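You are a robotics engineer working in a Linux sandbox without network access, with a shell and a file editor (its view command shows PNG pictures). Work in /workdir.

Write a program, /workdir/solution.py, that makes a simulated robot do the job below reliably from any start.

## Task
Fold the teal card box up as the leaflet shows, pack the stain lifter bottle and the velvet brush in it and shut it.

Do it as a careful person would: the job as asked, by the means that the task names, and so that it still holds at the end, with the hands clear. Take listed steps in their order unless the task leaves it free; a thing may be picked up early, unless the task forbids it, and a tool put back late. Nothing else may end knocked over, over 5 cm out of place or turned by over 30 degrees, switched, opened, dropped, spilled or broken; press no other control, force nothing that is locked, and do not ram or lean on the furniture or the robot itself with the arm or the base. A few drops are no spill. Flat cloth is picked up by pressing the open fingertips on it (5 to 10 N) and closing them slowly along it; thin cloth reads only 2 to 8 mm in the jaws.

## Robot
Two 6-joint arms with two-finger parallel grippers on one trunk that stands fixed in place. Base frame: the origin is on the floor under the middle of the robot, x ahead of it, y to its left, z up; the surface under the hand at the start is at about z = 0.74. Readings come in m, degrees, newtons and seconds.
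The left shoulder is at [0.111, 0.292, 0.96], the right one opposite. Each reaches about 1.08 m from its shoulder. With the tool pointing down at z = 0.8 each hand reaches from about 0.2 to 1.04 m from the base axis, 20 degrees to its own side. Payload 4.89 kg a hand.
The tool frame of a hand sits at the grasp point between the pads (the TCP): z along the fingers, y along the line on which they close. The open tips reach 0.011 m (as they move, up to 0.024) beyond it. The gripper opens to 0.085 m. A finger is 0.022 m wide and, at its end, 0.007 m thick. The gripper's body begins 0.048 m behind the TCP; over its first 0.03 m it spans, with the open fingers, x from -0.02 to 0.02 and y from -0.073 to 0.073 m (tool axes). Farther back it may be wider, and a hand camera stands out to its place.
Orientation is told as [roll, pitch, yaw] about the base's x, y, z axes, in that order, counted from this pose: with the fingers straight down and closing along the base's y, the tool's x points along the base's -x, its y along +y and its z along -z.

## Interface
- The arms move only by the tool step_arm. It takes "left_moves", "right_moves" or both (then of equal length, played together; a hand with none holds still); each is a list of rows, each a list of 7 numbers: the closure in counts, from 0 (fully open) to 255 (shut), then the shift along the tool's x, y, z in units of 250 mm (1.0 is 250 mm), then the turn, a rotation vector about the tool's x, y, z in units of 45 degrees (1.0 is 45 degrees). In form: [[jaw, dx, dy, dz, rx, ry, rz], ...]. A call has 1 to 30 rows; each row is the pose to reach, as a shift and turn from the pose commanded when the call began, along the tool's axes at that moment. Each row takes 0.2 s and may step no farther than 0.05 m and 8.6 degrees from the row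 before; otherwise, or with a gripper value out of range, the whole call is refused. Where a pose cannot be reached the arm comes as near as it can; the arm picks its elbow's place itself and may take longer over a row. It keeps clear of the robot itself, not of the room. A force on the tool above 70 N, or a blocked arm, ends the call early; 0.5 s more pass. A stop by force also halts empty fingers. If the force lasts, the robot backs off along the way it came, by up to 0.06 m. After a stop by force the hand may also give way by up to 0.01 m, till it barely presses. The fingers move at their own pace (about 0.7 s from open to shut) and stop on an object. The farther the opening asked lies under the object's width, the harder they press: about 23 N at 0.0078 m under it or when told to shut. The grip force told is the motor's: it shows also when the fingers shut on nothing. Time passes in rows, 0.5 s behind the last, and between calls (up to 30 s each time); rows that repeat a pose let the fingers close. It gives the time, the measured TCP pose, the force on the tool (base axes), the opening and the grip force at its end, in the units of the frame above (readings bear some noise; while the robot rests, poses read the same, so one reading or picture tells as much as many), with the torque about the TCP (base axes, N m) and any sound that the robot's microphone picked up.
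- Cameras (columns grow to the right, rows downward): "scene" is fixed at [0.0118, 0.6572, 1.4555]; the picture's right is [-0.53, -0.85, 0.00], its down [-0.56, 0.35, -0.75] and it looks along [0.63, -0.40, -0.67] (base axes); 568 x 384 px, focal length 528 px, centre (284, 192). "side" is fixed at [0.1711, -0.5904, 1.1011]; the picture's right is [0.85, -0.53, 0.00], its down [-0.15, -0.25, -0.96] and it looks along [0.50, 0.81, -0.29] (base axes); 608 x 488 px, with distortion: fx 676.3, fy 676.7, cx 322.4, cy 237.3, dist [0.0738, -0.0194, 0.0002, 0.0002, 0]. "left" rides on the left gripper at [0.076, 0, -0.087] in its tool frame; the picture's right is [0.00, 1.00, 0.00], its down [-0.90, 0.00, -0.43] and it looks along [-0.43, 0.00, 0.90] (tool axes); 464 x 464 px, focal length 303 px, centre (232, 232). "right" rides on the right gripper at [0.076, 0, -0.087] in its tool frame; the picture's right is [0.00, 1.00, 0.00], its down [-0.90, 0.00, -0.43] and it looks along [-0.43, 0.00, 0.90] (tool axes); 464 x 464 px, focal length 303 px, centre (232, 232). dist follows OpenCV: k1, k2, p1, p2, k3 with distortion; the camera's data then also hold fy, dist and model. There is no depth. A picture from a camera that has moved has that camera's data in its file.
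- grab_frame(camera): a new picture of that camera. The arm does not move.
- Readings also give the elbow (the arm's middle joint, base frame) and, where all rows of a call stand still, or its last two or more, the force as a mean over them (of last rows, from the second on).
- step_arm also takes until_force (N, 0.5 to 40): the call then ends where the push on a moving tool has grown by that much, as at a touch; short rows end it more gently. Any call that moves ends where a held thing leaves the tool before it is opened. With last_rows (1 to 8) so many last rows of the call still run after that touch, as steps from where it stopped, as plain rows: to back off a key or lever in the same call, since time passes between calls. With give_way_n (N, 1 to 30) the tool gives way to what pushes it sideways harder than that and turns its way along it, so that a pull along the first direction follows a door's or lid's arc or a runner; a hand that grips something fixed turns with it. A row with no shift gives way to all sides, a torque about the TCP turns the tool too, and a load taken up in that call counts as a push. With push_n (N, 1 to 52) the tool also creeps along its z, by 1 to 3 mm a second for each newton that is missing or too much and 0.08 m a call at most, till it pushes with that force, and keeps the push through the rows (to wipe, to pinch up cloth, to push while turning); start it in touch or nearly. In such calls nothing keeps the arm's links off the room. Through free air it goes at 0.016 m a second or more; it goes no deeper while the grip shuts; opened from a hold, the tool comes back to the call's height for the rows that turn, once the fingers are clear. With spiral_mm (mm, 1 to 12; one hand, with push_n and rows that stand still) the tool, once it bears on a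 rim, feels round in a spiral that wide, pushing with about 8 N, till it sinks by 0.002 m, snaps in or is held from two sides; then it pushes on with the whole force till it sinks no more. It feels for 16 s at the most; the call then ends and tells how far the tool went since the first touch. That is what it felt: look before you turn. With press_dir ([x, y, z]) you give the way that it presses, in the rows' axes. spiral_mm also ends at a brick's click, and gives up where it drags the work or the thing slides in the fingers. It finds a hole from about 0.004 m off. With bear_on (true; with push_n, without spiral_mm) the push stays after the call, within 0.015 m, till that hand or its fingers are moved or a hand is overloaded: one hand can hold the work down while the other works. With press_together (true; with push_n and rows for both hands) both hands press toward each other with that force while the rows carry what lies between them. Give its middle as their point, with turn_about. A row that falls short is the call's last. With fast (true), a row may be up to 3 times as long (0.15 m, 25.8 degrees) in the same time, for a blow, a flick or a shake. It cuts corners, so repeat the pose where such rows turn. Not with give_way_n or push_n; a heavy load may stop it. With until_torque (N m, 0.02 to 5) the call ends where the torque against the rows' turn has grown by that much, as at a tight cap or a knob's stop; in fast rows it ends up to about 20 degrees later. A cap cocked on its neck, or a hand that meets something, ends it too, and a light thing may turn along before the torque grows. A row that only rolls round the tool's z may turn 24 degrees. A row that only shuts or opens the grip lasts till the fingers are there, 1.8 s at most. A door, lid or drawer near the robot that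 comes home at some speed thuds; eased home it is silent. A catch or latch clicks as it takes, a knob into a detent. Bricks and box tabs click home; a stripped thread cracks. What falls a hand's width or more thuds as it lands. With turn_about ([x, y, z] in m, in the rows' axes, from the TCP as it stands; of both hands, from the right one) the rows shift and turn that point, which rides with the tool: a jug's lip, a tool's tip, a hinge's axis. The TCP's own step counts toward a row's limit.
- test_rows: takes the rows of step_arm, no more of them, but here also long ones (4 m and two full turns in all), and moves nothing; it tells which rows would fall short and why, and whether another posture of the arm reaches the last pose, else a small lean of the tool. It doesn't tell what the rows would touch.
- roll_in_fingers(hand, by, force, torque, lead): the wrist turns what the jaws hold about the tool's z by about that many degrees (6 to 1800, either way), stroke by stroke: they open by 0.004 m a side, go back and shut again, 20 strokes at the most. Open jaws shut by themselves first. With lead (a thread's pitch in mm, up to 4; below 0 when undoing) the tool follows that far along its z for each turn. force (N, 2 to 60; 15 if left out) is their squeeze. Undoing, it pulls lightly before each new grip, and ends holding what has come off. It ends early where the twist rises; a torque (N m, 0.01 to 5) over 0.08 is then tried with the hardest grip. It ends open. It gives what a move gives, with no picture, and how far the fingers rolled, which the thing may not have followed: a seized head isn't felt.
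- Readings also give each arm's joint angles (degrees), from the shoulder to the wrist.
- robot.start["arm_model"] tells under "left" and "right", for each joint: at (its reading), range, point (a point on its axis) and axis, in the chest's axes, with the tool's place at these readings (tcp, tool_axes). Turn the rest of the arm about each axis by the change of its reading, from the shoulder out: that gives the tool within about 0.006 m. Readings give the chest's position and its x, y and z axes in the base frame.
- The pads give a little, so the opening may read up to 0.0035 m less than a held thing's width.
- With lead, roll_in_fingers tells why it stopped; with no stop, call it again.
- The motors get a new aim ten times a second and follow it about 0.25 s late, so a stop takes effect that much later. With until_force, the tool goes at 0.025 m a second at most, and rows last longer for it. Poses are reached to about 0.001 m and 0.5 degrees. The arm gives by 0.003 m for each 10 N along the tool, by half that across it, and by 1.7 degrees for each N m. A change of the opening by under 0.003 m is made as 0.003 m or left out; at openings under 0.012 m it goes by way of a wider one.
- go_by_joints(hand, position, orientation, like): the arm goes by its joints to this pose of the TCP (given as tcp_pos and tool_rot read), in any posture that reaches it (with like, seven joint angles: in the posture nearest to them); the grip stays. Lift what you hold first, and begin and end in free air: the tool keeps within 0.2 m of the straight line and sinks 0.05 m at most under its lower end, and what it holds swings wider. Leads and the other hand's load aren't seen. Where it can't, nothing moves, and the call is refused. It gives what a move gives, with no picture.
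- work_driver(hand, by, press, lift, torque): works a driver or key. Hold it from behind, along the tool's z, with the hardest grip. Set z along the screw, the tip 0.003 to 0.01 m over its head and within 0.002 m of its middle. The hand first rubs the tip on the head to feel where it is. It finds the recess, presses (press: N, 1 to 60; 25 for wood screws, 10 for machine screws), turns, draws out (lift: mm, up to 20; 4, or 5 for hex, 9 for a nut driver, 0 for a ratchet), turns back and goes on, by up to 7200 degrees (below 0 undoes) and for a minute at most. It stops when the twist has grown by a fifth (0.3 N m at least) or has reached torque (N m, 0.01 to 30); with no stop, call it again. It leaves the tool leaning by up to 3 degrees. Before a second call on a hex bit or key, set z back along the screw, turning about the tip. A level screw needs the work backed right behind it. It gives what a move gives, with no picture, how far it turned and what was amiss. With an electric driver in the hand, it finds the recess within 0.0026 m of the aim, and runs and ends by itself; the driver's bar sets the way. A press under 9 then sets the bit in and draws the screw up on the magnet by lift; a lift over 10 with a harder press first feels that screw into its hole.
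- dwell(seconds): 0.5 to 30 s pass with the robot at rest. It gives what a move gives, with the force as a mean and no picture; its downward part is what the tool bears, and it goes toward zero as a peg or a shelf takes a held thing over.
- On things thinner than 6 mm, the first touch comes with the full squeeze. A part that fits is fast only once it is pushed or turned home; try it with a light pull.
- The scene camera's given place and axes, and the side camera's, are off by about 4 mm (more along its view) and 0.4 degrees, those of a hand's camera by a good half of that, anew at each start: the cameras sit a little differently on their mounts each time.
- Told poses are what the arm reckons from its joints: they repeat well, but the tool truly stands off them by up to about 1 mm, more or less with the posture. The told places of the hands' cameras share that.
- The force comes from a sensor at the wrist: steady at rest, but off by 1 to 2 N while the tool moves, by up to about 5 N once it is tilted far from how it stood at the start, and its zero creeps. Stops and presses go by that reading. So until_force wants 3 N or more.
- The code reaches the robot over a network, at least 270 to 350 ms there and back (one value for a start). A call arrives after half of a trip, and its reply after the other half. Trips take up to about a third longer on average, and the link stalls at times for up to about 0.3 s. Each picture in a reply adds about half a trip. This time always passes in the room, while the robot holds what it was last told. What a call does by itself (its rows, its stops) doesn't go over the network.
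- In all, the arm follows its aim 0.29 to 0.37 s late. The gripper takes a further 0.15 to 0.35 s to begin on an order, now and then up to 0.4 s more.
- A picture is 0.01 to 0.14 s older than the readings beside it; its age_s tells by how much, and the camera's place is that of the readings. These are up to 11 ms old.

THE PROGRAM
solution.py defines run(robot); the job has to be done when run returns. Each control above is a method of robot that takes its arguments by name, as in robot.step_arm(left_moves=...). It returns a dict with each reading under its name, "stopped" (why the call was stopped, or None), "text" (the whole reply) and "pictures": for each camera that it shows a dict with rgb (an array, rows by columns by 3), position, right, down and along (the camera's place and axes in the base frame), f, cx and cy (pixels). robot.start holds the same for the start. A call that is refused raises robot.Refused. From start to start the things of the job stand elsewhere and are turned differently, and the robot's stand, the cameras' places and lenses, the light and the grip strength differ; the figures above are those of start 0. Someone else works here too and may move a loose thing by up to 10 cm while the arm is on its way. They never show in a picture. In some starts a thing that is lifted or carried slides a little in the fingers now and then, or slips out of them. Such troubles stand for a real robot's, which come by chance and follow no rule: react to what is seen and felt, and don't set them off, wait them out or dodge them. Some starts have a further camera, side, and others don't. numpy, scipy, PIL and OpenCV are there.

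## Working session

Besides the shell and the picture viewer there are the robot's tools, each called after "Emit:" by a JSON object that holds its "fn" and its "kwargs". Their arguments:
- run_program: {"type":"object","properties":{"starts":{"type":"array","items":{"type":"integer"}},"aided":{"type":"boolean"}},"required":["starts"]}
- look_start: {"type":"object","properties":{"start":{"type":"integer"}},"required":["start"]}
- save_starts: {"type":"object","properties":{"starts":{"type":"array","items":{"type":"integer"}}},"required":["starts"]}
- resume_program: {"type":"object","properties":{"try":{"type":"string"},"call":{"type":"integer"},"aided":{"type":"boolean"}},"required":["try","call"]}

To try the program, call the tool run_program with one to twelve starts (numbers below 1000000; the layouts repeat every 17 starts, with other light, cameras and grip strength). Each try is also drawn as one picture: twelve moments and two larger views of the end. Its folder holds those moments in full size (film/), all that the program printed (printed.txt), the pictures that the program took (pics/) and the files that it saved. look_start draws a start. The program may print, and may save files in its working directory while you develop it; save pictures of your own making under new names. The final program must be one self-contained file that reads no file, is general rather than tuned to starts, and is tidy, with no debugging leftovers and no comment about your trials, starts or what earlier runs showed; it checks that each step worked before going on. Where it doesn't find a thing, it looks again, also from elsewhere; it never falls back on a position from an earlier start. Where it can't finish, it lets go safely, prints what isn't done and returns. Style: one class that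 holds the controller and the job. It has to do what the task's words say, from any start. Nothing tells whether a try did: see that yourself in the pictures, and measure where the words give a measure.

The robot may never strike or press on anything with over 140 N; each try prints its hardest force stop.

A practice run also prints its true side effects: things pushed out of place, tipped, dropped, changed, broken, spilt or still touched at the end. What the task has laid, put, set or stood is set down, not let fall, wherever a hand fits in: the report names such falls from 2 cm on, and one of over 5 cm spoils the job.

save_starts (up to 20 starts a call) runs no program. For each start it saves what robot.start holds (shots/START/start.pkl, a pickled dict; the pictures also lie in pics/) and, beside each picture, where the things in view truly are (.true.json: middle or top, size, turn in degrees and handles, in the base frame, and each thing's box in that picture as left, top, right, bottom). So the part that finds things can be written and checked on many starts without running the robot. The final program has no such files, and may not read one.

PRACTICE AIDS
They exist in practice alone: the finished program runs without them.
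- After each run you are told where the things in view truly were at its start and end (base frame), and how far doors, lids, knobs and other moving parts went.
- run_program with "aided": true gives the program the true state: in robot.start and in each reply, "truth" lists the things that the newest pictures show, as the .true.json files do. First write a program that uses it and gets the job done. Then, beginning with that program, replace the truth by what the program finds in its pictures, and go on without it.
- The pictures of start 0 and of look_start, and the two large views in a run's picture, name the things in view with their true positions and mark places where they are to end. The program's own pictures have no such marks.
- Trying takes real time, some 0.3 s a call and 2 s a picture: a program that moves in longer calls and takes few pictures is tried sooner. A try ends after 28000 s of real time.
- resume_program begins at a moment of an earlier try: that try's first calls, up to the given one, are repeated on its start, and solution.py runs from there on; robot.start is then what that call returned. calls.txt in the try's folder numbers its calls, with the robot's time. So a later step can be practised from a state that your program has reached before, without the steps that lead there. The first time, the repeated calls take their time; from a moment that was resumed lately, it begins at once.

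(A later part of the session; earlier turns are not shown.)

Emit:
{"fn": "run_program", "kwargs": {"starts": [0,1,5,8,15,6,7,11], "aided": true}}

```text
start 0: the program ran to its end; ended at 797 s after 321 calls; force stops 0; side effects: none; picture: runs/052_start0/film.png
truly, at the start (base frame, m): teal card box middle [0.65, 0.086, 0.741], turned 17.0 degrees; stain lifter bottle middle [0.695, 0.559, 0.75], turned 1.0 degrees; teal card box inside top [0.65, 0.088, 0.743], turned 17.0 degrees; velvet brush middle [0.54, -0.133, 0.751], turned -81.0 degrees; teal card box lid flap middle [0.564, 0.368, 0.741], turned to 0.0 degrees (shut 90.0, open 0.0); teal card box left front ear middle [0.571, -0.048, 0.741], turned to -0.0 degrees (shut 90.0, open 0.0); teal card box right lid wing middle [0.691, 0.312, 0.741], turned to 0.0 degrees (shut 90.0, open 0.0); teal card box lid middle [0.591, 0.278, 0.741], turned to 0.0 degrees (shut 90.0, open 0.0); scrap tray middle [0.535, 0.715, 0.755], turned -90.0 degrees; teal card box inner wall middle [0.696, -0.065, 0.741], turned to 0.0 degrees (shut 90.0, open 0.0); teal card box wall top middle [0.689, -0.039, 0.741], turned to -0.0 degrees (shut 90.0, open 0.0); teal card box left side middle [0.54, 0.052, 0.741], turned to 0.0 degrees (shut 90.0, open 0.0); teal card box front wall middle [0.681, -0.013, 0.741], turned to -0.0 degrees (shut 90.0, open 0.0); screw button middle [0.655, 0.857, 0.935], turned -90.0 degrees; teal card box left lid wing middle [0.49, 0.25, 0.741], turned to 0.0 degrees (shut 90.0, open 0.0); teal card box right back ear middle [0.731, 0.218, 0.741], turned to 0.0 degrees (shut 90.0, open 0.0)
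truly, at the end (base frame, m): teal card box middle [0.62, 0.141, 0.741], turned 1.0 degrees; stain lifter bottle middle [0.652, 0.146, 0.753], turned -90.0 degrees; teal card box inside top [0.62, 0.143, 0.743], turned 1.0 degrees; velvet brush middle [0.586, 0.144, 0.754], turned -90.0 degrees; teal card box lid middle [0.62, 0.147, 0.786], turned to 93.2 degrees (shut 90.0, open 0.0); teal card box wall top middle [0.621, 0.065, 0.79], turned to 87.8 degrees (shut 90.0, open 0.0); teal card box inner wall middle [0.621, 0.069, 0.766], turned to 91.3 degrees (shut 90.0, open 0.0); teal card box back wall middle [0.619, 0.221, 0.766], turned to 89.3 degrees (shut 90.0, open 0.0); teal card box lid flap middle [0.621, 0.073, 0.763], turned to 86.8 degrees (shut 90.0, open 0.0); teal card box right lid wing middle [0.706, 0.145, 0.768], turned to 92.4 degrees (shut 90.0, open 0.0); teal card box front wall middle [0.621, 0.062, 0.766], turned to 89.4 degrees (shut 90.0, open 0.0); teal card box left lid wing middle [0.533, 0.144, 0.768], turned to 89.7 degrees (shut 90.0, open 0.0); teal card box right side middle [0.712, 0.142, 0.766], turned to 89.5 degrees (shut 90.0, open 0.0); teal card box left side middle [0.529, 0.14, 0.766], turned to 89.5 degrees (shut 90.0, open 0.0); teal card box right back ear middle [0.684, 0.218, 0.766], turned to 89.5 degrees (shut 90.0, open 0.0); teal card box left back ear middle [0.555, 0.216, 0.766], turned to 90.4 degrees (shut 90.0, open 0.0)
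truly, parts that move: teal card box lid flap turns from 90 (shut) to 0 (open) degrees: 0 at the start, -0.1 to 117.6 on the way, 86.8 at the end; teal card box left front ear turns from 90 (shut) to 0 (open) degrees: -0 at the start, -29.9 to 158.2 on the way, 89.6 at the end; teal card box right lid wing turns from 90 (shut) to 0 (open) degrees: 0 at the start, 0 to 159.3 on the way, 92.4 at the end; teal card box lid turns from 90 (shut) to 0 (open) degrees: 0 at the start, -1.1 to 93.2 on the way, 93.2 at the end; teal card box inner wall turns from 90 (shut) to 0 (open) degrees: 0 at the start, 0 to 107.1 on the way, 91.3 at the end; teal card box wall top turns from 90 (shut) to 0 (open) degrees: -0 at the start, -0.3 to 88.2 on the way, 87.8 at the end; teal card box left side turns from 90 (shut) to 0 (open) degrees: 0 at the start, 0 to 147.3 on the way, 89.5 at the end; teal card box front wall turns from 90 (shut) to 0 (open) degrees: -0 at the start, -0.1 to 90.9 on the way, 89.4 at the end
Trying to pack the bottle: stopped in row 7 (left hand): the held thing left the tool; the commanded pose is now the measured one
The box is folded, packed and shut.

start 1: the program ran to its end; ended at 791 s after 339 calls; force stops 0; side effects: none; picture: runs/052_start1/film.png
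truly, at the start (base frame, m): teal card box middle [0.718, 0.077, 0.741], turned 15.0 degrees; stain lifter bottle middle [0.716, 0.642, 0.75], turned -169.0 degrees; teal card box inside top [0.718, 0.078, 0.743], turned 15.0 degrees; velvet brush middle [0.512, 0.099, 0.751], turned -62.0 degrees; teal card box left front ear middle [0.634, -0.055, 0.741], turned to -0.0 degrees (shut 90.0, open 0.0); teal card box wall top middle [0.752, -0.049, 0.741], turned to -0.0 degrees (shut 90.0, open 0.0); teal card box inner wall middle [0.759, -0.075, 0.741], turned to 0.0 degrees (shut 90.0, open 0.0); teal card box front wall middle [0.745, -0.023, 0.741], turned to -0.0 degrees (shut 90.0, open 0.0); teal card box left side middle [0.607, 0.047, 0.741], turned to 0.0 degrees (shut 90.0, open 0.0); scrap tray middle [0.535, 0.715, 0.755], turned -90.0 degrees; teal card box right front ear middle [0.857, 0.005, 0.741], turned to -0.0 degrees (shut 90.0, open 0.0); teal card box left back ear middle [0.58, 0.146, 0.741], turned to 0.0 degrees (shut 90.0, open 0.0); teal card box back wall middle [0.692, 0.176, 0.741], turned to -0.0 degrees (shut 90.0, open 0.0); teal card box right side middle [0.83, 0.107, 0.741], turned to 0.0 degrees (shut 90.0, open 0.0); edge foam block middle [0.655, 0.857, 0.832], turned -90.0 degrees; spring middle [0.655, 0.904, 0.832], turned -90.0 degrees
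truly, at the end (base frame, m): teal card box middle [0.683, 0.041, 0.741], turned 0.0 degrees; stain lifter bottle middle [0.715, 0.048, 0.753], turned 90.0 degrees; teal card box inside top [0.683, 0.042, 0.743], turned 0.0 degrees; velvet brush middle [0.649, 0.042, 0.754], turned -90.0 degrees; teal card box lid middle [0.683, 0.047, 0.786], turned to 93.9 degrees (shut 90.0, open 0.0); teal card box wall top middle [0.684, -0.035, 0.79], turned to 89.6 degrees (shut 90.0, open 0.0); teal card box inner wall middle [0.684, -0.031, 0.766], turned to 89.6 degrees (shut 90.0, open 0.0); teal card box back wall middle [0.683, 0.12, 0.766], turned to 88.6 degrees (shut 90.0, open 0.0); teal card box lid flap middle [0.684, -0.027, 0.763], turned to 86.0 degrees (shut 90.0, open 0.0); teal card box right lid wing middle [0.769, 0.045, 0.768], turned to 93.4 degrees (shut 90.0, open 0.0); teal card box front wall middle [0.684, -0.039, 0.766], turned to 89.4 degrees (shut 90.0, open 0.0); teal card box left lid wing middle [0.596, 0.044, 0.768], turned to 90.0 degrees (shut 90.0, open 0.0); teal card box right side middle [0.775, 0.041, 0.766], turned to 89.6 degrees (shut 90.0, open 0.0); teal card box left side middle [0.592, 0.04, 0.766], turned to 89.6 degrees (shut 90.0, open 0.0); teal card box right back ear middle [0.747, 0.117, 0.766], turned to 90.0 degrees (shut 90.0, open 0.0); teal card box left back ear middle [0.618, 0.116, 0.766], turned to 90.2 degrees (shut 90.0, open 0.0)
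truly, parts that move: teal card box left front ear turns from 90 (shut) to 0 (open) degrees: -0 at the start, -34.1 to 159.3 on the way, 89.6 at the end; teal card box wall top turns from 90 (shut) to 0 (open) degrees: -0 at the start, -0.1 to 90.4 on the way, 89.6 at the end; teal card box inner wall turns from 90 (shut) to 0 (open) degrees: 0 at the start, 0 to 106.1 on the way, 89.6 at the end; teal card box front wall turns from 90 (shut) to 0 (open) degrees: -0 at the start, -0.1 to 90.8 on the way, 89.4 at the end; teal card box left side turns from 90 (shut) to 0 (open) degrees: 0 at the start, 0 to 148.3 on the way, 89.6 at the end; teal card box right front ear turns from 90 (shut) to 0 (open) degrees: -0 at the start, -25.8 to 156.9 on the way, 89.6 at the end; teal card box left back ear turns from 90 (shut) to 0 (open) degrees: 0 at the start, -34.1 to 161 on the way, 90.2 at the end; teal card box back wall turns from 90 (shut) to 0 (open) degrees: -0 at the start, -0.1 to 91.4 on the way, 88.6 at the end
The box is folded, packed and shut.

start 5: the program ran to its end; ended at 815 s after 341 calls; force stops 0; side effects: none; picture: runs/052_start5/film.png
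truly, at the start (base frame, m): teal card box middle [0.593, 0.325, 0.741], turned 170.0 degrees; stain lifter bottle middle [0.621, 0.587, 0.75], turned 18.0 degrees; teal card box inside top [0.593, 0.324, 0.743], turned 170.0 degrees; velvet brush middle [0.583, -0.055, 0.751], turned -119.0 degrees; teal card box lid flap middle [0.544, 0.035, 0.741], turned to 0.0 degrees (shut 90.0, open 0.0); teal card box lid middle [0.559, 0.127, 0.741], turned to 0.0 degrees (shut 90.0, open 0.0); teal card box right front ear middle [0.497, 0.448, 0.741], turned to -0.0 degrees (shut 90.0, open 0.0); teal card box left lid wing middle [0.663, 0.106, 0.741], turned to 0.0 degrees (shut 90.0, open 0.0); teal card box right lid wing middle [0.455, 0.142, 0.741], turned to 0.0 degrees (shut 90.0, open 0.0); teal card box right side middle [0.479, 0.345, 0.741], turned to 0.0 degrees (shut 90.0, open 0.0); teal card box wall top middle [0.615, 0.454, 0.741], turned to -0.0 degrees (shut 90.0, open 0.0); teal card box inner wall middle [0.62, 0.481, 0.741], turned to 0.0 degrees (shut 90.0, open 0.0); teal card box front wall middle [0.611, 0.427, 0.741], turned to -0.0 degrees (shut 90.0, open 0.0); teal card box back wall middle [0.576, 0.224, 0.741], turned to -0.0 degrees (shut 90.0, open 0.0); teal card box left back ear middle [0.69, 0.205, 0.741], turned to 0.0 degrees (shut 90.0, open 0.0); teal card box right back ear middle [0.462, 0.244, 0.741], turned to 0.0 degrees (shut 90.0, open 0.0)
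truly, at the end (base frame, m): teal card box middle [0.616, 0.306, 0.741], turned 178.0 degrees; stain lifter bottle middle [0.649, 0.3, 0.753], turned 89.0 degrees; teal card box inside top [0.616, 0.304, 0.743], turned 178.0 degrees; velvet brush middle [0.583, 0.302, 0.754], turned -92.0 degrees; teal card box lid middle [0.616, 0.299, 0.787], turned to 94.4 degrees (shut 90.0, open 0.0); teal card box wall top middle [0.618, 0.382, 0.79], turned to 90.6 degrees (shut 90.0, open 0.0); teal card box lid flap middle [0.618, 0.374, 0.765], turned to 85.3 degrees (shut 90.0, open 0.0); teal card box inner wall middle [0.618, 0.378, 0.766], turned to 88.6 degrees (shut 90.0, open 0.0); teal card box back wall middle [0.614, 0.226, 0.766], turned to 87.5 degrees (shut 90.0, open 0.0); teal card box left lid wing middle [0.702, 0.299, 0.769], turned to 93.8 degrees (shut 90.0, open 0.0); teal card box right lid wing middle [0.529, 0.304, 0.769], turned to 89.9 degrees (shut 90.0, open 0.0); teal card box front wall middle [0.618, 0.385, 0.766], turned to 89.4 degrees (shut 90.0, open 0.0); teal card box left side middle [0.708, 0.303, 0.766], turned to 89.6 degrees (shut 90.0, open 0.0); teal card box right side middle [0.524, 0.309, 0.766], turned to 89.6 degrees (shut 90.0, open 0.0); teal card box left back ear middle [0.679, 0.228, 0.766], turned to 89.4 degrees (shut 90.0, open 0.0); teal card box right back ear middle [0.549, 0.232, 0.766], turned to 89.5 degrees (shut 90.0, open 0.0)
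truly, parts that move: teal card box lid flap turns from 90 (shut) to 0 (open) degrees: 0 at the start, 0 to 119.5 on the way, 85.3 at the end; teal card box lid turns from 90 (shut) to 0 (open) degrees: 0 at the start, -0.7 to 94.4 on the way, 94.4 at the end; teal card box right front ear turns from 90 (shut) to 0 (open) degrees: -0 at the start, -46.5 to 159 on the way, 89.6 at the end; teal card box left lid wing turns from 90 (shut) to 0 (open) degrees: 0 at the start, 0 to 161.6 on the way, 93.8 at the end; teal card box right lid wing turns from 90 (shut) to 0 (open) degrees: 0 at the start, 0 to 160.5 on the way, 89.9 at the end; teal card box right side turns from 90 (shut) to 0 (open) degrees: 0 at the start, 0 to 151.3 on the way, 89.6 at the end; teal card box wall top turns from 90 (shut) to 0 (open) degrees: -0 at the start, -0.2 to 96.7 on the way, 90.6 at the end; teal card box inner wall turns from 90 (shut) to 0 (open) degrees: 0 at the start, 0 to 103.6 on the way, 88.6 at the end
The box is folded, packed and shut.

start 8: the program ran to its end; ended at 819 s after 325 calls; force stops 0; side effects: none; picture: runs/052_start8/film.png
truly, at the start (base frame, m): teal card box middle [0.681, 0.307, 0.741], turned 166.0 degrees; stain lifter bottle middle [0.742, 0.64, 0.75], turned -33.0 degrees; teal card box inside top [0.681, 0.306, 0.743], turned 166.0 degrees; velvet brush middle [0.7, -0.052, 0.751], turned 4.0 degrees; teal card box lid flap middle [0.612, 0.021, 0.741], turned to 0.0 degrees (shut 90.0, open 0.0); teal card box lid middle [0.634, 0.112, 0.741], turned to 0.0 degrees (shut 90.0, open 0.0); teal card box right lid wing middle [0.531, 0.134, 0.741], turned to 0.0 degrees (shut 90.0, open 0.0); scrap tray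 middle [0.585, 0.815, 0.755], turned -90.0 degrees; teal card box left lid wing middle [0.736, 0.084, 0.741], turned to 0.0 degrees (shut 90.0, open 0.0); teal card box back wall middle [0.657, 0.207, 0.741], turned to -0.0 degrees (shut 90.0, open 0.0); teal card box right back ear middle [0.545, 0.235, 0.741], turned to 0.0 degrees (shut 90.0, open 0.0); teal card box left back ear middle [0.769, 0.18, 0.741], turned to 0.0 degrees (shut 90.0, open 0.0)
truly, at the end (base frame, m): teal card box middle [0.667, 0.332, 0.741], turned 176.0 degrees; stain lifter bottle middle [0.699, 0.327, 0.753], turned 86.0 degrees; teal card box inside top [0.667, 0.33, 0.743], turned 176.0 degrees; velvet brush middle [0.631, 0.333, 0.754], turned 85.0 degrees; teal card box lid middle [0.666, 0.325, 0.788], turned to 93.9 degrees (shut 90.0, open 0.0); teal card box wall top middle [0.673, 0.408, 0.789], turned to 90.6 degrees (shut 90.0, open 0.0); teal card box lid flap middle [0.672, 0.399, 0.766], turned to 85.7 degrees (shut 90.0, open 0.0); teal card box inner wall middle [0.672, 0.404, 0.766], turned to 88.5 degrees (shut 90.0, open 0.0); teal card box back wall middle [0.66, 0.252, 0.766], turned to 87.5 degrees (shut 90.0, open 0.0); teal card box right lid wing middle [0.58, 0.334, 0.769], turned to 90.1 degrees (shut 90.0, open 0.0); teal card box left lid wing middle [0.752, 0.321, 0.769], turned to 93.4 degrees (shut 90.0, open 0.0); teal card box front wall middle [0.673, 0.411, 0.766], turned to 89.4 degrees (shut 90.0, open 0.0); teal card box right side middle [0.575, 0.339, 0.766], turned to 89.6 degrees (shut 90.0, open 0.0); teal card box left side middle [0.758, 0.325, 0.766], turned to 89.5 degrees (shut 90.0, open 0.0); teal card box right back ear middle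 [0.596, 0.261, 0.766], turned to 89.4 degrees (shut 90.0, open 0.0); teal card box left back ear middle [0.725, 0.251, 0.766], turned to 89.4 degrees (shut 90.0, open 0.0)
truly, parts that move: teal card box lid flap turns from 90 (shut) to 0 (open) degrees: 0 at the start, 0 to 121.3 on the way, 85.7 at the end; teal card box lid turns from 90 (shut) to 0 (open) degrees: 0 at the start, -0.6 to 93.9 on the way, 93.9 at the end; teal card box right lid wing turns from 90 (shut) to 0 (open) degrees: 0 at the start, 0 to 160.2 on the way, 90.1 at the end; teal card box left lid wing turns from 90 (shut) to 0 (open) degrees: 0 at the start, 0 to 160.5 on the way, 93.4 at the end; teal card box back wall turns from 90 (shut) to 0 (open) degrees: -0 at the start, -1 to 91.4 on the way, 87.5 at the end; teal card box right back ear turns from 90 (shut) to 0 (open) degrees: 0 at the start, -35.9 to 161.5 on the way, 89.4 at the end; teal card box left back ear turns from 90 (shut) to 0 (open) degrees: 0 at the start, -27.7 to 159.8 on the way, 89.4 at the end; teal card box right front ear turns from 90 (shut) to 0 (open) degrees: -0 at the start, -36 to 159.3 on the way, 89.6 at the end
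The box is folded, packed and shut.

start 15: the program ran to its end; ended at 461 s after 183 calls; force stops 0; side effects: none; picture: runs/052_start15/film.png
truly, at the start (base frame, m): teal card box middle [0.616, 0.449, 0.741], turned -175.0 degrees; stain lifter bottle middle [0.561, 0.667, 0.75], turned 178.0 degrees; teal card box inside top [0.617, 0.448, 0.743], turned -175.0 degrees; velvet brush middle [0.709, 0.02, 0.751], turned 65.0 degrees; teal card box right front ear middle [0.492, 0.543, 0.741], turned to -0.0 degrees (shut 90.0, open 0.0); teal card box right side middle [0.501, 0.439, 0.741], turned to 0.0 degrees (shut 90.0, open 0.0); teal card box lid flap middle [0.644, 0.156, 0.741], turned to 0.0 degrees (shut 90.0, open 0.0); teal card box right lid wing middle [0.53, 0.236, 0.741], turned to 0.0 degrees (shut 90.0, open 0.0); teal card box front wall middle [0.607, 0.552, 0.741], turned to -0.0 degrees (shut 90.0, open 0.0); teal card box wall top middle [0.604, 0.579, 0.741], turned to -0.0 degrees (shut 90.0, open 0.0); teal card box lid middle [0.635, 0.249, 0.741], turned to 0.0 degrees (shut 90.0, open 0.0); teal card box right back ear middle [0.511, 0.336, 0.741], turned to 0.0 degrees (shut 90.0, open 0.0); teal card box inner wall middle [0.602, 0.606, 0.741], turned to 0.0 degrees (shut 90.0, open 0.0); teal card box back wall middle [0.626, 0.346, 0.741], turned to -0.0 degrees (shut 90.0, open 0.0); teal card box left lid wing middle [0.74, 0.255, 0.741], turned to 0.0 degrees (shut 90.0, open 0.0); scrap tray middle [0.535, 0.815, 0.755], turned -90.0 degrees
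truly, at the end (base frame, m): teal card box middle [0.618, 0.423, 0.741], turned -177.0 degrees; stain lifter bottle middle [0.561, 0.667, 0.75], turned 178.0 degrees; teal card box inside top [0.618, 0.421, 0.743], turned -177.0 degrees; velvet brush middle [0.709, 0.02, 0.751], turned 65.0 degrees; teal card box inner wall middle [0.614, 0.509, 0.798], turned to 39.1 degrees (shut 90.0, open 0.0); teal card box wall top middle [0.613, 0.53, 0.783], turned to 56.7 degrees (shut 90.0, open 0.0); teal card box front wall middle [0.613, 0.517, 0.761], turned to 52.1 degrees (shut 90.0, open 0.0); teal card box left front ear middle [0.679, 0.502, 0.768], turned to 90.4 degrees (shut 90.0, open 0.0); teal card box right front ear middle [0.551, 0.496, 0.767], turned to 89.8 degrees (shut 90.0, open 0.0); teal card box left side middle [0.712, 0.428, 0.766], turned to 84.6 degrees (shut 90.0, open 0.0); teal card box right side middle [0.526, 0.418, 0.766], turned to 87.4 degrees (shut 90.0, open 0.0); teal card box back wall middle [0.623, 0.32, 0.742], turned to 0.0 degrees (shut 90.0, open 0.0); teal card box left back ear middle [0.722, 0.326, 0.765], turned to -11.1 degrees (shut 90.0, open 0.0); teal card box right back ear middle [0.521, 0.317, 0.765], turned to -22.2 degrees (shut 90.0, open 0.0); teal card box lid middle [0.628, 0.222, 0.742], turned to -0.0 degrees (shut 90.0, open 0.0); teal card box left lid wing middle [0.734, 0.224, 0.742], turned to 0.0 degrees (shut 90.0, open 0.0)
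truly, parts that move: teal card box right front ear turns from 90 (shut) to 0 (open) degrees: -0 at the start, -47.9 to 158.2 on the way, 89.8 at the end; teal card box right side turns from 90 (shut) to 0 (open) degrees: 0 at the start, 0 to 151.7 on the way, 87.4 at the end; teal card box lid flap turns from 90 (shut) to 0 (open) degrees: 0 at the start, -0.1 to 0 on the way, 0 at the end; teal card box right lid wing turns from 90 (shut) to 0 (open) degrees: 0 at the start, 0 to 0.2 on the way, 0.2 at the end; teal card box front wall turns from 90 (shut) to 0 (open) degrees: -0 at the start, -0 to 90.5 on the way, 52.1 at the end; teal card box wall top turns from 90 (shut) to 0 (open) degrees: -0 at the start, -0.2 to 96.6 on the way, 56.7 at the end; teal card box lid turns from 90 (shut) to 0 (open) degrees: 0 at the start, -0.6 to 0 on the way, -0 at the end; teal card box right back ear turns from 90 (shut) to 0 (open) degrees: 0 at the start, -47.9 to 0.3 on the way, -22.2 at the end
Trying to roll the inner wall over till it clicks: right hand out of reach, approached as far as the arm can: row 12 (row 12: joint 3 at its end (1 is at the shoulder); short by 0.004 m and 0.0 degrees)
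Trying to roll the inner wall over till it clicks: right hand out of reach, approached as far as the arm can: row 14 (row 14: joint 3 at its end (1 is at the shoulder); short by 0.011 m and 0.0 degrees)
Trying to roll the inner wall over till it clicks: right hand out of reach, approached as far as the arm can: row 14 (row 14: joint 3 at its end (1 is at the shoulder); short by 0.011 m and 0.0 degrees)
Trying to roll the inner wall over till it clicks: right hand out of reach, approached as far as the arm can: row 14 (row 14: joint 3 at its end (1 is at the shoulder); short by 0.009 m and 0.0 degrees)
Not done: roll the inner wall over till it clicks; turn in the back ears; raise the back wall; fold the lid's wings and flap; set the tray back on its floor; pack the bottle; pack the brush; shut the lid

start 6: the program ran to its end; ended at 792 s after 320 calls; force stops 0; side effects: none; picture: runs/052_start6/film.png
truly, at the start (base frame, m): teal card box middle [0.657, 0.354, 0.741], turned -166.0 degrees; stain lifter bottle middle [0.705, 0.69, 0.75], turned -150.0 degrees; teal card box inside top [0.658, 0.352, 0.743], turned -166.0 degrees; velvet brush middle [0.555, 0.006, 0.751], turned 106.0 degrees; teal card box right front ear middle [0.52, 0.428, 0.741], turned to -0.0 degrees (shut 90.0, open 0.0); teal card box inner wall middle [0.62, 0.507, 0.741], turned to 0.0 degrees (shut 90.0, open 0.0); teal card box right lid wing middle [0.604, 0.13, 0.741], turned to 0.0 degrees (shut 90.0, open 0.0); teal card box wall top middle [0.626, 0.481, 0.741], turned to -0.0 degrees (shut 90.0, open 0.0); teal card box front wall middle [0.633, 0.454, 0.741], turned to -0.0 degrees (shut 90.0, open 0.0); teal card box lid flap middle [0.728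, 0.068, 0.741], turned to 0.0 degrees (shut 90.0, open 0.0); teal card box lid middle [0.706, 0.159, 0.741], turned to 0.0 degrees (shut 90.0, open 0.0); teal card box right back ear middle [0.57, 0.227, 0.741], turned to 0.0 degrees (shut 90.0, open 0.0); teal card box right side middle [0.545, 0.326, 0.741], turned to 0.0 degrees (shut 90.0, open 0.0); scrap tray middle [0.585, 0.865, 0.755], turned -90.0 degrees; teal card box left front ear middle [0.744, 0.484, 0.741], turned to -0.0 degrees (shut 90.0, open 0.0); teal card box back wall middle [0.682, 0.254, 0.741], turned to -0.0 degrees (shut 90.0, open 0.0)
truly, at the end (base frame, m): teal card box middle [0.685, 0.298, 0.741], turned -162.0 degrees; stain lifter bottle middle [0.717, 0.307, 0.753], turned 108.0 degrees; teal card box inside top [0.686, 0.296, 0.743], turned -162.0 degrees; velvet brush middle [0.655, 0.283, 0.754], turned -72.0 degrees; teal card box lid middle [0.687, 0.292, 0.786], turned to 94.4 degrees (shut 90.0, open 0.0); teal card box wall top middle [0.662, 0.37, 0.79], turned to 90.4 degrees (shut 90.0, open 0.0); teal card box inner wall middle [0.663, 0.367, 0.766], turned to 88.7 degrees (shut 90.0, open 0.0); teal card box back wall middle [0.71, 0.222, 0.766], turned to 88.2 degrees (shut 90.0, open 0.0); teal card box lid flap middle [0.664, 0.363, 0.763], turned to 85.4 degrees (shut 90.0, open 0.0); teal card box right lid wing middle [0.604, 0.267, 0.768], turned to 89.9 degrees (shut 90.0, open 0.0); teal card box left lid wing middle [0.769, 0.32, 0.768], turned to 92.6 degrees (shut 90.0, open 0.0); teal card box front wall middle [0.661, 0.373, 0.766], turned to 89.4 degrees (shut 90.0, open 0.0); teal card box right side middle [0.598, 0.27, 0.766], turned to 89.6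 degrees (shut 90.0, open 0.0); teal card box left side middle [0.772, 0.326, 0.766], turned to 89.6 degrees (shut 90.0, open 0.0); teal card box right back ear middle [0.647, 0.206, 0.766], turned to 89.5 degrees (shut 90.0, open 0.0); teal card box left back ear middle [0.77, 0.246, 0.766], turned to 89.5 degrees (shut 90.0, open 0.0)
truly, parts that move: teal card box right front ear turns from 90 (shut) to 0 (open) degrees: -0 at the start, -47.2 to 159.4 on the way, 89.6 at the end; teal card box inner wall turns from 90 (shut) to 0 (open) degrees: 0 at the start, 0 to 102.3 on the way, 88.7 at the end; teal card box right lid wing turns from 90 (shut) to 0 (open) degrees: 0 at the start, 0 to 162.6 on the way, 89.9 at the end; teal card box wall top turns from 90 (shut) to 0 (open) degrees: -0 at the start, -0.2 to 96.9 on the way, 90.4 at the end; teal card box front wall turns from 90 (shut) to 0 (open) degrees: -0 at the start, -0.1 to 90.7 on the way, 89.4 at the end; teal card box lid flap turns from 90 (shut) to 0 (open) degrees: 0 at the start, -0.1 to 118.5 on the way, 85.4 at the end; teal card box lid turns from 90 (shut) to 0 (open) degrees: 0 at the start, -1.4 to 94.4 on the way, 94.4 at the end; teal card box right back ear turns from 90 (shut) to 0 (open) degrees: 0 at the start, -47.2 to 159.5 on the way, 89.5 at the end
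The box is folded, packed and shut.

start 7: the program ran to its end; ended at 442 s after 188 calls; force stops 0; side effects: none; picture: runs/052_start7/film.png
truly, at the start (base frame, m): teal card box middle [0.617, 0.4, 0.741], turned -170.0 degrees; stain lifter bottle middle [0.718, 0.719, 0.75], turned -94.0 degrees; teal card box inside top [0.618, 0.399, 0.743], turned -170.0 degrees; velvet brush middle [0.732, -0.019, 0.751], turned -27.0 degrees; teal card box right front ear middle [0.485, 0.484, 0.741], turned to -0.0 degrees (shut 90.0, open 0.0); teal card box lid flap middle [0.668, 0.11, 0.741], turned to 0.0 degrees (shut 90.0, open 0.0); teal card box right side middle [0.503, 0.381, 0.741], turned to 0.0 degrees (shut 90.0, open 0.0); teal card box right lid wing middle [0.548, 0.181, 0.741], turned to 0.0 degrees (shut 90.0, open 0.0); teal card box lid middle [0.652, 0.202, 0.741], turned to 0.0 degrees (shut 90.0, open 0.0); teal card box wall top middle [0.595, 0.529, 0.741], turned to -0.0 degrees (shut 90.0, open 0.0); teal card box front wall middle [0.6, 0.502, 0.741], turned to -0.0 degrees (shut 90.0, open 0.0); teal card box inner wall middle [0.59, 0.556, 0.741], turned to 0.0 degrees (shut 90.0, open 0.0); teal card box right back ear middle [0.521, 0.279, 0.741], turned to 0.0 degrees (shut 90.0, open 0.0); teal card box left lid wing middle [0.756, 0.217, 0.741], turned to 0.0 degrees (shut 90.0, open 0.0); teal card box back wall middle [0.635, 0.299, 0.741], turned to -0.0 degrees (shut 90.0, open 0.0)
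truly, at the end (base frame, m): teal card box middle [0.627, 0.419, 0.741], turned -178.0 degrees; stain lifter bottle middle [0.718, 0.719, 0.75], turned -94.0 degrees; teal card box inside top [0.627, 0.417, 0.743], turned -178.0 degrees; velvet brush middle [0.732, -0.019, 0.751], turned -27.0 degrees; teal card box inner wall middle [0.624, 0.504, 0.796], turned to 46.5 degrees (shut 90.0, open 0.0); teal card box wall top middle [0.623, 0.526, 0.783], turned to 56.8 degrees (shut 90.0, open 0.0); teal card box front wall middle [0.623, 0.513, 0.761], turned to 52.0 degrees (shut 90.0, open 0.0); teal card box left front ear middle [0.689, 0.498, 0.768], turned to 88.2 degrees (shut 90.0, open 0.0); teal card box right front ear middle [0.56, 0.492, 0.767], turned to 89.2 degrees (shut 90.0, open 0.0); teal card box right side middle [0.534, 0.415, 0.766], turned to 86.3 degrees (shut 90.0, open 0.0); teal card box left side middle [0.721, 0.422, 0.766], turned to 83.9 degrees (shut 90.0, open 0.0); teal card box back wall middle [0.631, 0.316, 0.742], turned to 0.0 degrees (shut 90.0, open 0.0); teal card box right back ear middle [0.529, 0.314, 0.765], turned to -18.5 degrees (shut 90.0, open 0.0); teal card box left back ear middle [0.73, 0.32, 0.765], turned to -10.1 degrees (shut 90.0, open 0.0); teal card box lid middle [0.635, 0.218, 0.742], turned to -0.1 degrees (shut 90.0, open 0.0); teal card box right lid wing middle [0.53, 0.211, 0.742], turned to 0.0 degrees (shut 90.0, open 0.0)
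truly, parts that move: teal card box right front ear turns from 90 (shut) to 0 (open) degrees: -0 at the start, -42.5 to 159 on the way, 89.2 at the end; teal card box lid flap turns from 90 (shut) to 0 (open) degrees: 0 at the start, 0 to 0 on the way, 0 at the end; teal card box right side turns from 90 (shut) to 0 (open) degrees: 0 at the start, 0 to 150.2 on the way, 86.3 at the end; teal card box right lid wing turns from 90 (shut) to 0 (open) degrees: 0 at the start, 0 to 0.1 on the way, 0 at the end; teal card box lid turns from 90 (shut) to 0 (open) degrees: 0 at the start, -0.6 to 0 on the way, -0.1 at the end; teal card box wall top turns from 90 (shut) to 0 (open) degrees: -0 at the start, -0.2 to 96.8 on the way, 56.8 at the end; teal card box front wall turns from 90 (shut) to 0 (open) degrees: -0 at the start, -0.1 to 90.7 on the way, 52 at the end; teal card box inner wall turns from 90 (shut) to 0 (open) degrees: 0 at the start, 0 to 94.3 on the way, 46.5 at the end
Trying to roll the inner wall over till it clicks: right hand out of reach, approached as far as the arm can: row 13 (row 13: joint 3 at its end (1 is at the shoulder); short by 0.005 m and 0.0 degrees)
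Trying to roll the inner wall over till it clicks: right hand out of reach, approached as far as the arm can: row 14 (row 14: joint 3 at its end (1 is at the shoulder); short by 0.009 m and 0.0 degrees)
Trying to roll the inner wall over till it clicks: right hand out of reach, approached as far as the arm can: row 14 (row 14: joint 3 at its end (1 is at the shoulder); short by 0.008 m and 0.0 degrees)
Trying to roll the inner wall over till it clicks: right hand out of reach, approached as far as the arm can: row 14 (row 14: joint 3 at its end (1 is at the shoulder); short by 0.009 m and 0.0 degrees)
Not done: roll the inner wall over till it clicks; turn in the back ears; raise the back wall; fold the lid's wings and flap; set the tray back on its floor; pack the bottle; pack the brush; shut the lid

start 11: the program ran to its end; ended at 84 s after 38 calls; force stops 0; side effects: none; picture: runs/052_start11/film.png
truly, at the start (base frame, m): teal card box middle [0.722, 0.258, 0.741], turned 10.0 degrees; stain lifter bottle middle [0.608, 0.609, 0.75], turned -7.0 degrees; teal card box inside top [0.722, 0.259, 0.743], turned 10.0 degrees; velvet brush middle [0.738, -0.035, 0.751], turned 38.0 degrees; teal card box left lid wing middle [0.583, 0.441, 0.741], turned to 0.0 degrees (shut 90.0, open 0.0); teal card box left back ear middle [0.591, 0.339, 0.741], turned to 0.0 degrees (shut 90.0, open 0.0); teal card box left front ear middle [0.627, 0.134, 0.741], turned to -0.0 degrees (shut 90.0, open 0.0); teal card box lid middle [0.688, 0.456, 0.741], turned to 0.0 degrees (shut 90.0, open 0.0); teal card box lid flap middle [0.671, 0.548, 0.741], turned to 0.0 degrees (shut 90.0, open 0.0); teal card box inner wall middle [0.75, 0.102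, 0.741], turned to 0.0 degrees (shut 90.0, open 0.0); teal card box back wall middle [0.705, 0.359, 0.741], turned to -0.0 degrees (shut 90.0, open 0.0); teal card box wall top middle [0.745, 0.129, 0.741], turned to -0.0 degrees (shut 90.0, open 0.0); teal card box front wall middle [0.74, 0.156, 0.741], turned to -0.0 degrees (shut 90.0, open 0.0); teal card box left side middle [0.609, 0.238, 0.741], turned to 0.0 degrees (shut 90.0, open 0.0); teal card box right lid wing middle [0.791, 0.477, 0.741], turned to 0.0 degrees (shut 90.0, open 0.0); scrap tray middle [0.535, 0.765, 0.755], turned -90.0 degrees
truly, at the end (base frame, m): teal card box middle [0.723, 0.258, 0.742], turned 10.0 degrees; stain lifter bottle middle [0.608, 0.609, 0.75], turned -7.0 degrees; teal card box inside top [0.722, 0.259, 0.743], turned 10.0 degrees; velvet brush middle [0.738, -0.035, 0.751], turned 38.0 degrees; teal card box front wall middle [0.741, 0.156, 0.742], turned to -0.0 degrees (shut 90.0, open 0.0); teal card box wall top middle [0.745, 0.129, 0.742], turned to -0.0 degrees (shut 90.0, open 0.0); teal card box lid flap middle [0.671, 0.548, 0.741], turned to -0.0 degrees (shut 90.0, open 0.0); teal card box inner wall middle [0.75, 0.102, 0.741], turned to 0.0 degrees (shut 90.0, open 0.0); teal card box lid middle [0.688, 0.456, 0.741], turned to 0.0 degrees (shut 90.0, open 0.0); teal card box left front ear middle [0.627, 0.134, 0.742], turned to 0.0 degrees (shut 90.0, open 0.0); teal card box right front ear middle [0.855, 0.174, 0.742], turned to 0.0 degrees (shut 90.0, open 0.0); teal card box right lid wing middle [0.791, 0.477, 0.742], turned to 0.0 degrees (shut 90.0, open 0.0); teal card box left lid wing middle [0.583, 0.44, 0.742], turned to 0.0 degrees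 (shut 90.0, open 0.0); teal card box left side middle [0.609, 0.237, 0.742], turned to -0.0 degrees (shut 90.0, open 0.0); teal card box right side middle [0.836, 0.278, 0.742], turned to -0.0 degrees (shut 90.0, open 0.0); teal card box back wall middle [0.705, 0.359, 0.742], turned to -0.0 degrees (shut 90.0, open 0.0)
truly, parts that move: teal card box left lid wing turns from 90 (shut) to 0 (open) degrees: 0 at the start, 0 to 0 on the way, 0 at the end; teal card box left back ear turns from 90 (shut) to 0 (open) degrees: 0 at the start, 0 to 0 on the way, 0 at the end; teal card box left front ear turns from 90 (shut) to 0 (open) degrees: -0 at the start, -0 to -0 on the way, 0 at the end; teal card box lid turns from 90 (shut) to 0 (open) degrees: 0 at the start, 0 to 0 on the way, 0 at the end; teal card box lid flap turns from 90 (shut) to 0 (open) degrees: 0 at the start, 0 to 0 on the way, -0 at the end; teal card box inner wall turns from 90 (shut) to 0 (open) degrees: 0 at the start, 0 to 0 on the way, 0 at the end; teal card box back wall turns from 90 (shut) to 0 (open) degrees: -0 at the start, -0 to -0 on the way, -0 at the end; teal card box wall top turns from 90 (shut) to 0 (open) degrees: -0 at the start, -0 to -0 on the way, -0 at the end
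Trying to lay the blank where the hands have room: right hand out of reach, approached as far as the arm can: row 12 (row 12: joint 3 at its end (1 is at the shoulder); short by 0.005 m and 4.0 degrees)
Trying to lay the blank where the hands have room: right hand out of reach, approached as far as the arm can: row 3 (row 3: joint 3 at its end (1 is at the shoulder); short by 0.007 m and 6.0 degrees)
Trying to lay the blank where the hands have room: right hand out of reach, approached as far as the arm can: row 2 (row 2: joint 3 at its end (1 is at the shoulder); short by 0.006 m and 3.0 degrees)
Trying to lay the blank where the hands have room: right hand out of reach, approached as far as the arm can: row 2 (row 2: joint 3 at its end (1 is at the shoulder); short by 0.005 m and 2.0 degrees)
Not done: lay the blank where the hands have room; fold up the sides; turn in the front ears; raise the front wall; roll the inner wall over till it clicks; turn in the back ears; raise the back wall; fold the lid's wings and flap; set the tray back on its floor; pack the bottle; pack the brush; shut the lid
```

```bash
cd /workdir; for s in 15 7; do grep -E "^plan|^calib" runs/052_start$s/log.txt | tail -2; grep -A12 "== 5" runs/052_start$s/log.txt | head -14| cut -c1-150; done; cut -c1-170 runs/052_start11/log.txt | head -40; grep -A45 "== 10" runs/052_start0/log.txt | cut -c1-170 | grep -v "\]   $" | head -50
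```

```text
plan [ 617.2  448.3 -174.7] [ 612.   398.3 -180. ]
plan [ 614.  398. -180.] [ 614.  398. -180.]
== 5 roll the inner wall over till it clicks 283.6
   285.9 F [ -0.  -50.8 204.8] f[ 0.2 -0.8  0. ]   
L17 err [0.7 2.1 0.1] [[142, 156]] nbe=-11(-22)  0.2s
   289.1 F [  -0.4 -158.8   47.9] f[-0.7 -1.6 -0.2]   
   292.5 F [  0.8 -84.   62.5] f[-0.7 -3.3 -1. ] fw=90  
   296.0 F [  1.5 -78.   54.2] f[-1.7  0.3 25.9] wt=37 iw=27 ffe=92  
   298.2 B [-0.2 43.7 34.6] f[-0.8  0.1  0.1] wt=41 iw=24  
   302.1 B [ -1.  -38.8  99.1] f[-0.8 -0.9  0.8] wt=46 iw=21  
   313.2 B [  0.7 -49.6   8.2] f[-2.6  4.2 17.6] fw=89 wt=96 iw=58 ns=90 fs=90 ffe=90  
   316.5 F [  0.7 -92.2  22.6] f[ 1.3 -6.2 -0.4]   
   319.9 B [  3.  -61.2  10.9] f[-2.8 19.8  3.3] wt=90 iw=71  
!! right hand out of reach, approached as far as the arm can: row 12 (row 12: joint 3 at its end (1 is at the shoulder); short by 0.004 m and 0.0 degr
   322.1 F [  1.8 -97.   22.9] f[  1.  -18.6  -0.8] wt=86 iw=78  
--
plan [ 617.3  399.6 -170.2] [ 618.   389.6 -180. ]
plan [ 621.1  390.8 -179.2] [ 621.1  390.8 -179.2]
== 5 roll the inner wall over till it clicks 282.0
   284.0 F [  0.2 -52.9 204.5] f[ 0.  -0.4  0.3]   
L18 err [0.7 1.4 0. ] [[143, 156]] wt=6(16) nbe=-11(-19)  0.1s
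   286.9 F [   0.8 -158.6   47.4] f[-2.  -2.4 -0.2]   
   290.2 F [ -0.4 -84.6  62.4] f[-1.9 -3.3 -0.6] fw=89 wt=18  
   293.5 F [  0.9 -78.5  53. ] f[-3.3 -1.2 20.3] fw=91 wt=47 iw=15 nfe=94 ffe=94  
   295.6 B [-0.8 44.6 34.8] f[ 1.3 -1.4  0.1] wt=50 iw=13 nfe=92  
   299.4 B [  0.2 -38.8  99.1] f[ 1.4 -2.1 -0.1] wt=54 iw=12  
   310.2 B [  1.  -49.    8.4] f[-1.5  3.8 18.1] fw=89 wt=97 iw=58 ns=90 nfe=90 fs=90 ffe=90  
   313.1 F [ -0.4 -92.   23.2] f[-3.4 -8.4  0.3]   
   316.6 B [  2.  -64.   12.1] f[ 0.2 17.1  3.5] wt=78 iw=90 ns=89 fs=89  
!! right hand out of reach, approached as far as the arm can: row 13 (row 13: joint 3 at its end (1 is at the shoulder); short by 0.005 m and 0.0 degr
   318.5 F [  0.3 -96.2  23.3] f[ -1.2 -18.3  -0.7] wt=76 iw=94  
--
== 0 find the blank, the bottle and the brush 0.0
     2.2 B [550.2 579.9 295.5] f[-0.1  0.2 -0.3] g85 F [549.3  19.4 295.9] f[ 0.6  0.7 -0.5] g85  bottle@[608. 609. 750.] y-7.0 t0  brush@[738. -35. 751.] y38.0 t0  
     4.9 B [550.2 579.9 295.4] f[ 0.   0.2 -0.4] F [550.3  20.1 295. ] f[0.4 0.1 0.7]   
    19.5 B [-60.9 246.5 175.3] f[-0.3  0.8  0.5] F [-120.2  -98.4  176.2] f[ 0.6 -0.5  0.6]   
    26.0 B [-59.6 246.7 175.5] f[-0.1  0.1  0.1] F [-120.1  -98.7  175.2] f[ 0.1 -0.4 -0.1]   
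    31.3 B [  1.4 289.9  85.2] f[-0.3  0.2  0. ]   
    33.0 B [ -0.4 289.7  17.6] f[-0.5  0.3  0.4]   
    35.6 B [ -0.3 290.1   2.5] f[0.6 0.4 1. ]   stopped in row 9 (left hand): the force on the tool changed by as much
    37.1 B [ -0.3 290.    2.4] f[-1.6 -0.   7. ]   
    38.8 B [  0.  290.  149.4] f[-0.5  0.1 -0.7]   
    41.9 F [   0.3 -157.2   85.2] f[0.1 0.6 0.1]   
    43.6 F [   0.3 -157.    17.4] f[0.9 0.4 1.4]   
    46.2 F [   0.4 -157.1    4. ] f[-0.4 -0.   1.3]   stopped in row 9 (right hand): the force on the tool changed by as muc
    47.7 F [   0.5 -156.9    3.9] f[-1.3 -0.3  5.3]   
    49.4 F [   0.9 -157.7  149.8] f[-0.   1.   0.2]   
calib [[83, 83], [73, 73], [91, 91], [69, 69], [139, 139], [100, 100], [140, 140], [101, 101]] z 740.0 [[0.8, 0.2, 0.8], [-1.6, -1.5, -3.5], [-0.8, -0.2, -0.8], [2.7, 0.3
spot bottle [608.4 609.6] 172.5 0.95 [0.4 0.6] -0.5
spot brush [736.  -34.7] 37.7 0.99 [-2.   0.3] -0.3
== 1 lay the blank where the hands have room 49.4
    56.6 B [ -0.3 269.3 204.5] f[ 0.3  1.  -0.2]   
    60.0 F [  -1.1 -106.   197.7] f[ 0.4  0.1 -0.2]   
!! right hand out of reach, approached as far as the arm can: row 12 (row 12: joint 3 at its end (1 is at the shoulder); short by 0.005 m and 4.0 degrees)
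    62.0 B [  0.1 269.1 205.3] f[ 0.2  0.6 -0.1]   
    63.9 F [  -1.1 -106.1  197.5] f[ 0.4  0.2 -0.4]   
== 1 lay the blank where the hands have room 63.9
    65.2 B [  0.3 269.  205.3] f[ 0.3  0.5 -0.1]   
    66.7 F [  -2.2 -103.3  200.1] f[ 0.4 -0.4 -0.3]   
!! right hand out of reach, approached as far as the arm can: row 3 (row 3: joint 3 at its end (1 is at the shoulder); short by 0.007 m and 6.0 degrees)
    68.6 B [  0.2 268.9 205.3] f[0.3 0.4 0. ]   
    70.6 F [  -2.2 -103.4  200.3] f[ 0.2 -0.3 -0.1]   
== 1 lay the blank where the hands have room 70.6
    71.9 B [ -0.2 268.9 204.1] f[-0.2  0.2  0.3]   
    73.2 F [  -3.1 -101.4  202.3] f[ 0.4 -0.2 -0.2]   
!! right hand out of reach, approached as far as the arm can: row 2 (row 2: joint 3 at its end (1 is at the shoulder); short by 0.006 m and 3.0 degrees)
    75.1 B [ -0.2 269.  204.1] f[-0.4  0.2  0.3]   
    77.0 F [  -3.1 -101.6  202.1] f[ 0.6 -0.  -0.4]   
== 1 lay the blank where the hands have room 77.0
    78.3 B [  0.1 267.9 205.1] f[-0.1  0.6  0.2]   
    79.7 F [  -3.1 -101.6  202.1] f[ 0.7 -0.5  0.2]   
!! right hand out of reach, approached as far as the arm can: row 2 (row 2: joint 3 at its end (1 is at the shoulder); short by 0.005 m and 2.0 degrees)
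== 10 pack the bottle 596.0
L38 err [-0.1  2.1 -0. ] [[130, 134], [188, 188]] wt=97(88)  0.3s
   609.2 B [ 79.1 416.3 129.1] f[-0.3  0.3 -0.1] g72   
spot bottle [695.9 559.6] 0.4 0.98 [0.9 0.6] -0.6
   612.5 B [ 78.8 417.   55.8] f[0.3 0.2 0. ] g72   
   615.6 B [ 78.8 416.9   2.4] f[0.1 0.1 0.2] g72   
   618.3 B [ 78.7 417.    2.4] f[-0.3  0.3  2.7] g44   
   619.8 B [ 78.8 417.   17.9] f[ 0.4  0.1 -0.9] g44  bottle@[695. 560. 766.] y1.0 t0  
   622.0 B [ 78.3 416.3 164.4] f[-0.2  0.2 -0.2]  bottle@[696. 552. 750.] y3.0 t0 thud stopped in row 7 (left hand): the held thing left the tool; the comman
!! stopped in row 7 (left hand): the held thing left the tool; the commanded pose is now the measured one
== 10 pack the bottle 626.2
L39 err [ 0.   2.1 -0. ] [[122, 127], [192, 192]] wt=97(88)  0.2s
spot bottle [816.5 332.6] 69.7 0.3 [ 120.5 -219.4] 66.7
spot bottle [669.1 138.8] 63.5 0.0 [ -26.9 -413.2] 60.5
   643.8 B [-66.4 437.8 295.3] f[ 0.1 -0.4 -0.3] g85 F [ -70.3 -122.5  295.9] f[0.4 0.8 1.1] g85   
spot bottle [696.8 551.9] 3.9 0.95 [ 0.8 -0.1] 0.9
   654.6 B [ 79.9 409.4 128.8] f[ 0.5 -0.2  0.2] g72   
spot bottle [696.2 552.5] 2.8 0.98 [0.2 0.5] -0.2
   657.9 B [ 79.6 410.1  56.2] f[ 0.6 -0.2  0.1] g72   
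   661.1 B [ 79.4 409.6   2.2] f[0.2 0.1 0.3] g72   
   663.8 B [ 79.4 409.6   2.1] f[0.4 0.1 0.2] g44   
   665.3 B [ 79.4 409.1  17.8] f[ 0.4 -0.1 -0.8] g44  bottle@[696. 552. 766.] y3.0 t0  
   673.8 B [31.4  1.6 71.7] f[ 0.5 -0.1 -0.4] g44  bottle@[650. 145. 820.] y-89.0 t0  
   677.5 B [32.5  2.5  5.3] f[ 0.4 -0.1  0.1] g44  bottle@[652. 146. 754.] y-90.0 t0  
   679.8 B [32.4  2.4  5.3] f[ 0.7 -0.   0.3] g53   
   682.2 B [ 32.3   2.2 128.4] f[ 0.4  0.1 -0.2] g53   
L40 err [-0.1  2.  -0. ] [[130, 134], [209, 209]] wt=97(88)  0.2s
spot bottle [651.1 150. ] 90.5 0.97 [0.1 4. ] 0.5
== 11 pack the brush 689.3
L41 err [ 0.1  1.8 -0. ] [[127, 131], [197, 197]] wt=98(88)  0.3s
   704.7 F [ -81.8 -274.3  129. ] f[0.  1.2 1.3] g66   
spot brush [ 537.3 -131.1] 93.1 0.62 [-2.7  1.9] -5.9
spot brush [ 538.2 -131.9] 97.4 0.8 [-1.8  1.1] -1.6
   708.4 F [ -83.1 -273.5   55.9] f[-0.3  0.9  1.9] g66   
   711.6 F [ -82.1 -273.5    2.1] f[-0.1  0.4  1.1] g66   
   714.3 F [ -82.1 -273.5    2.2] f[-0.2  0.3  1.2] g38   
   715.7 F [ -82.1 -273.7   17.9] f[ 0.6 -0.2  0.8] g38   brush@[ 540. -134.  766.] y-83.0 t0  
   720.6 F [-33.2   1.4  73.9] f[ 0.4 -0.1  0.5] g38   brush@[587. 142. 821.] y-90.0 t0  
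   724.4 F [-34.5   2.8   6.8] f[0.4 1.8 5.6] g38   brush@[586. 143. 754.] y-90.0 t0  
   727.3 F [-34.5   2.8   6.8] f[0.1 0.7 0.8] g47   
   729.8 F [-34.7   2.1 127.8] f[-0.1  0.3 -0.3] g47   
L42 err [-0.   1.8 -0. ] [[121, 125], [195, 195]] wt=98(88)  0.2s
spot brush [583.6 145.6] 89.9 1.0 [-2.4  2.6] -0.1
```

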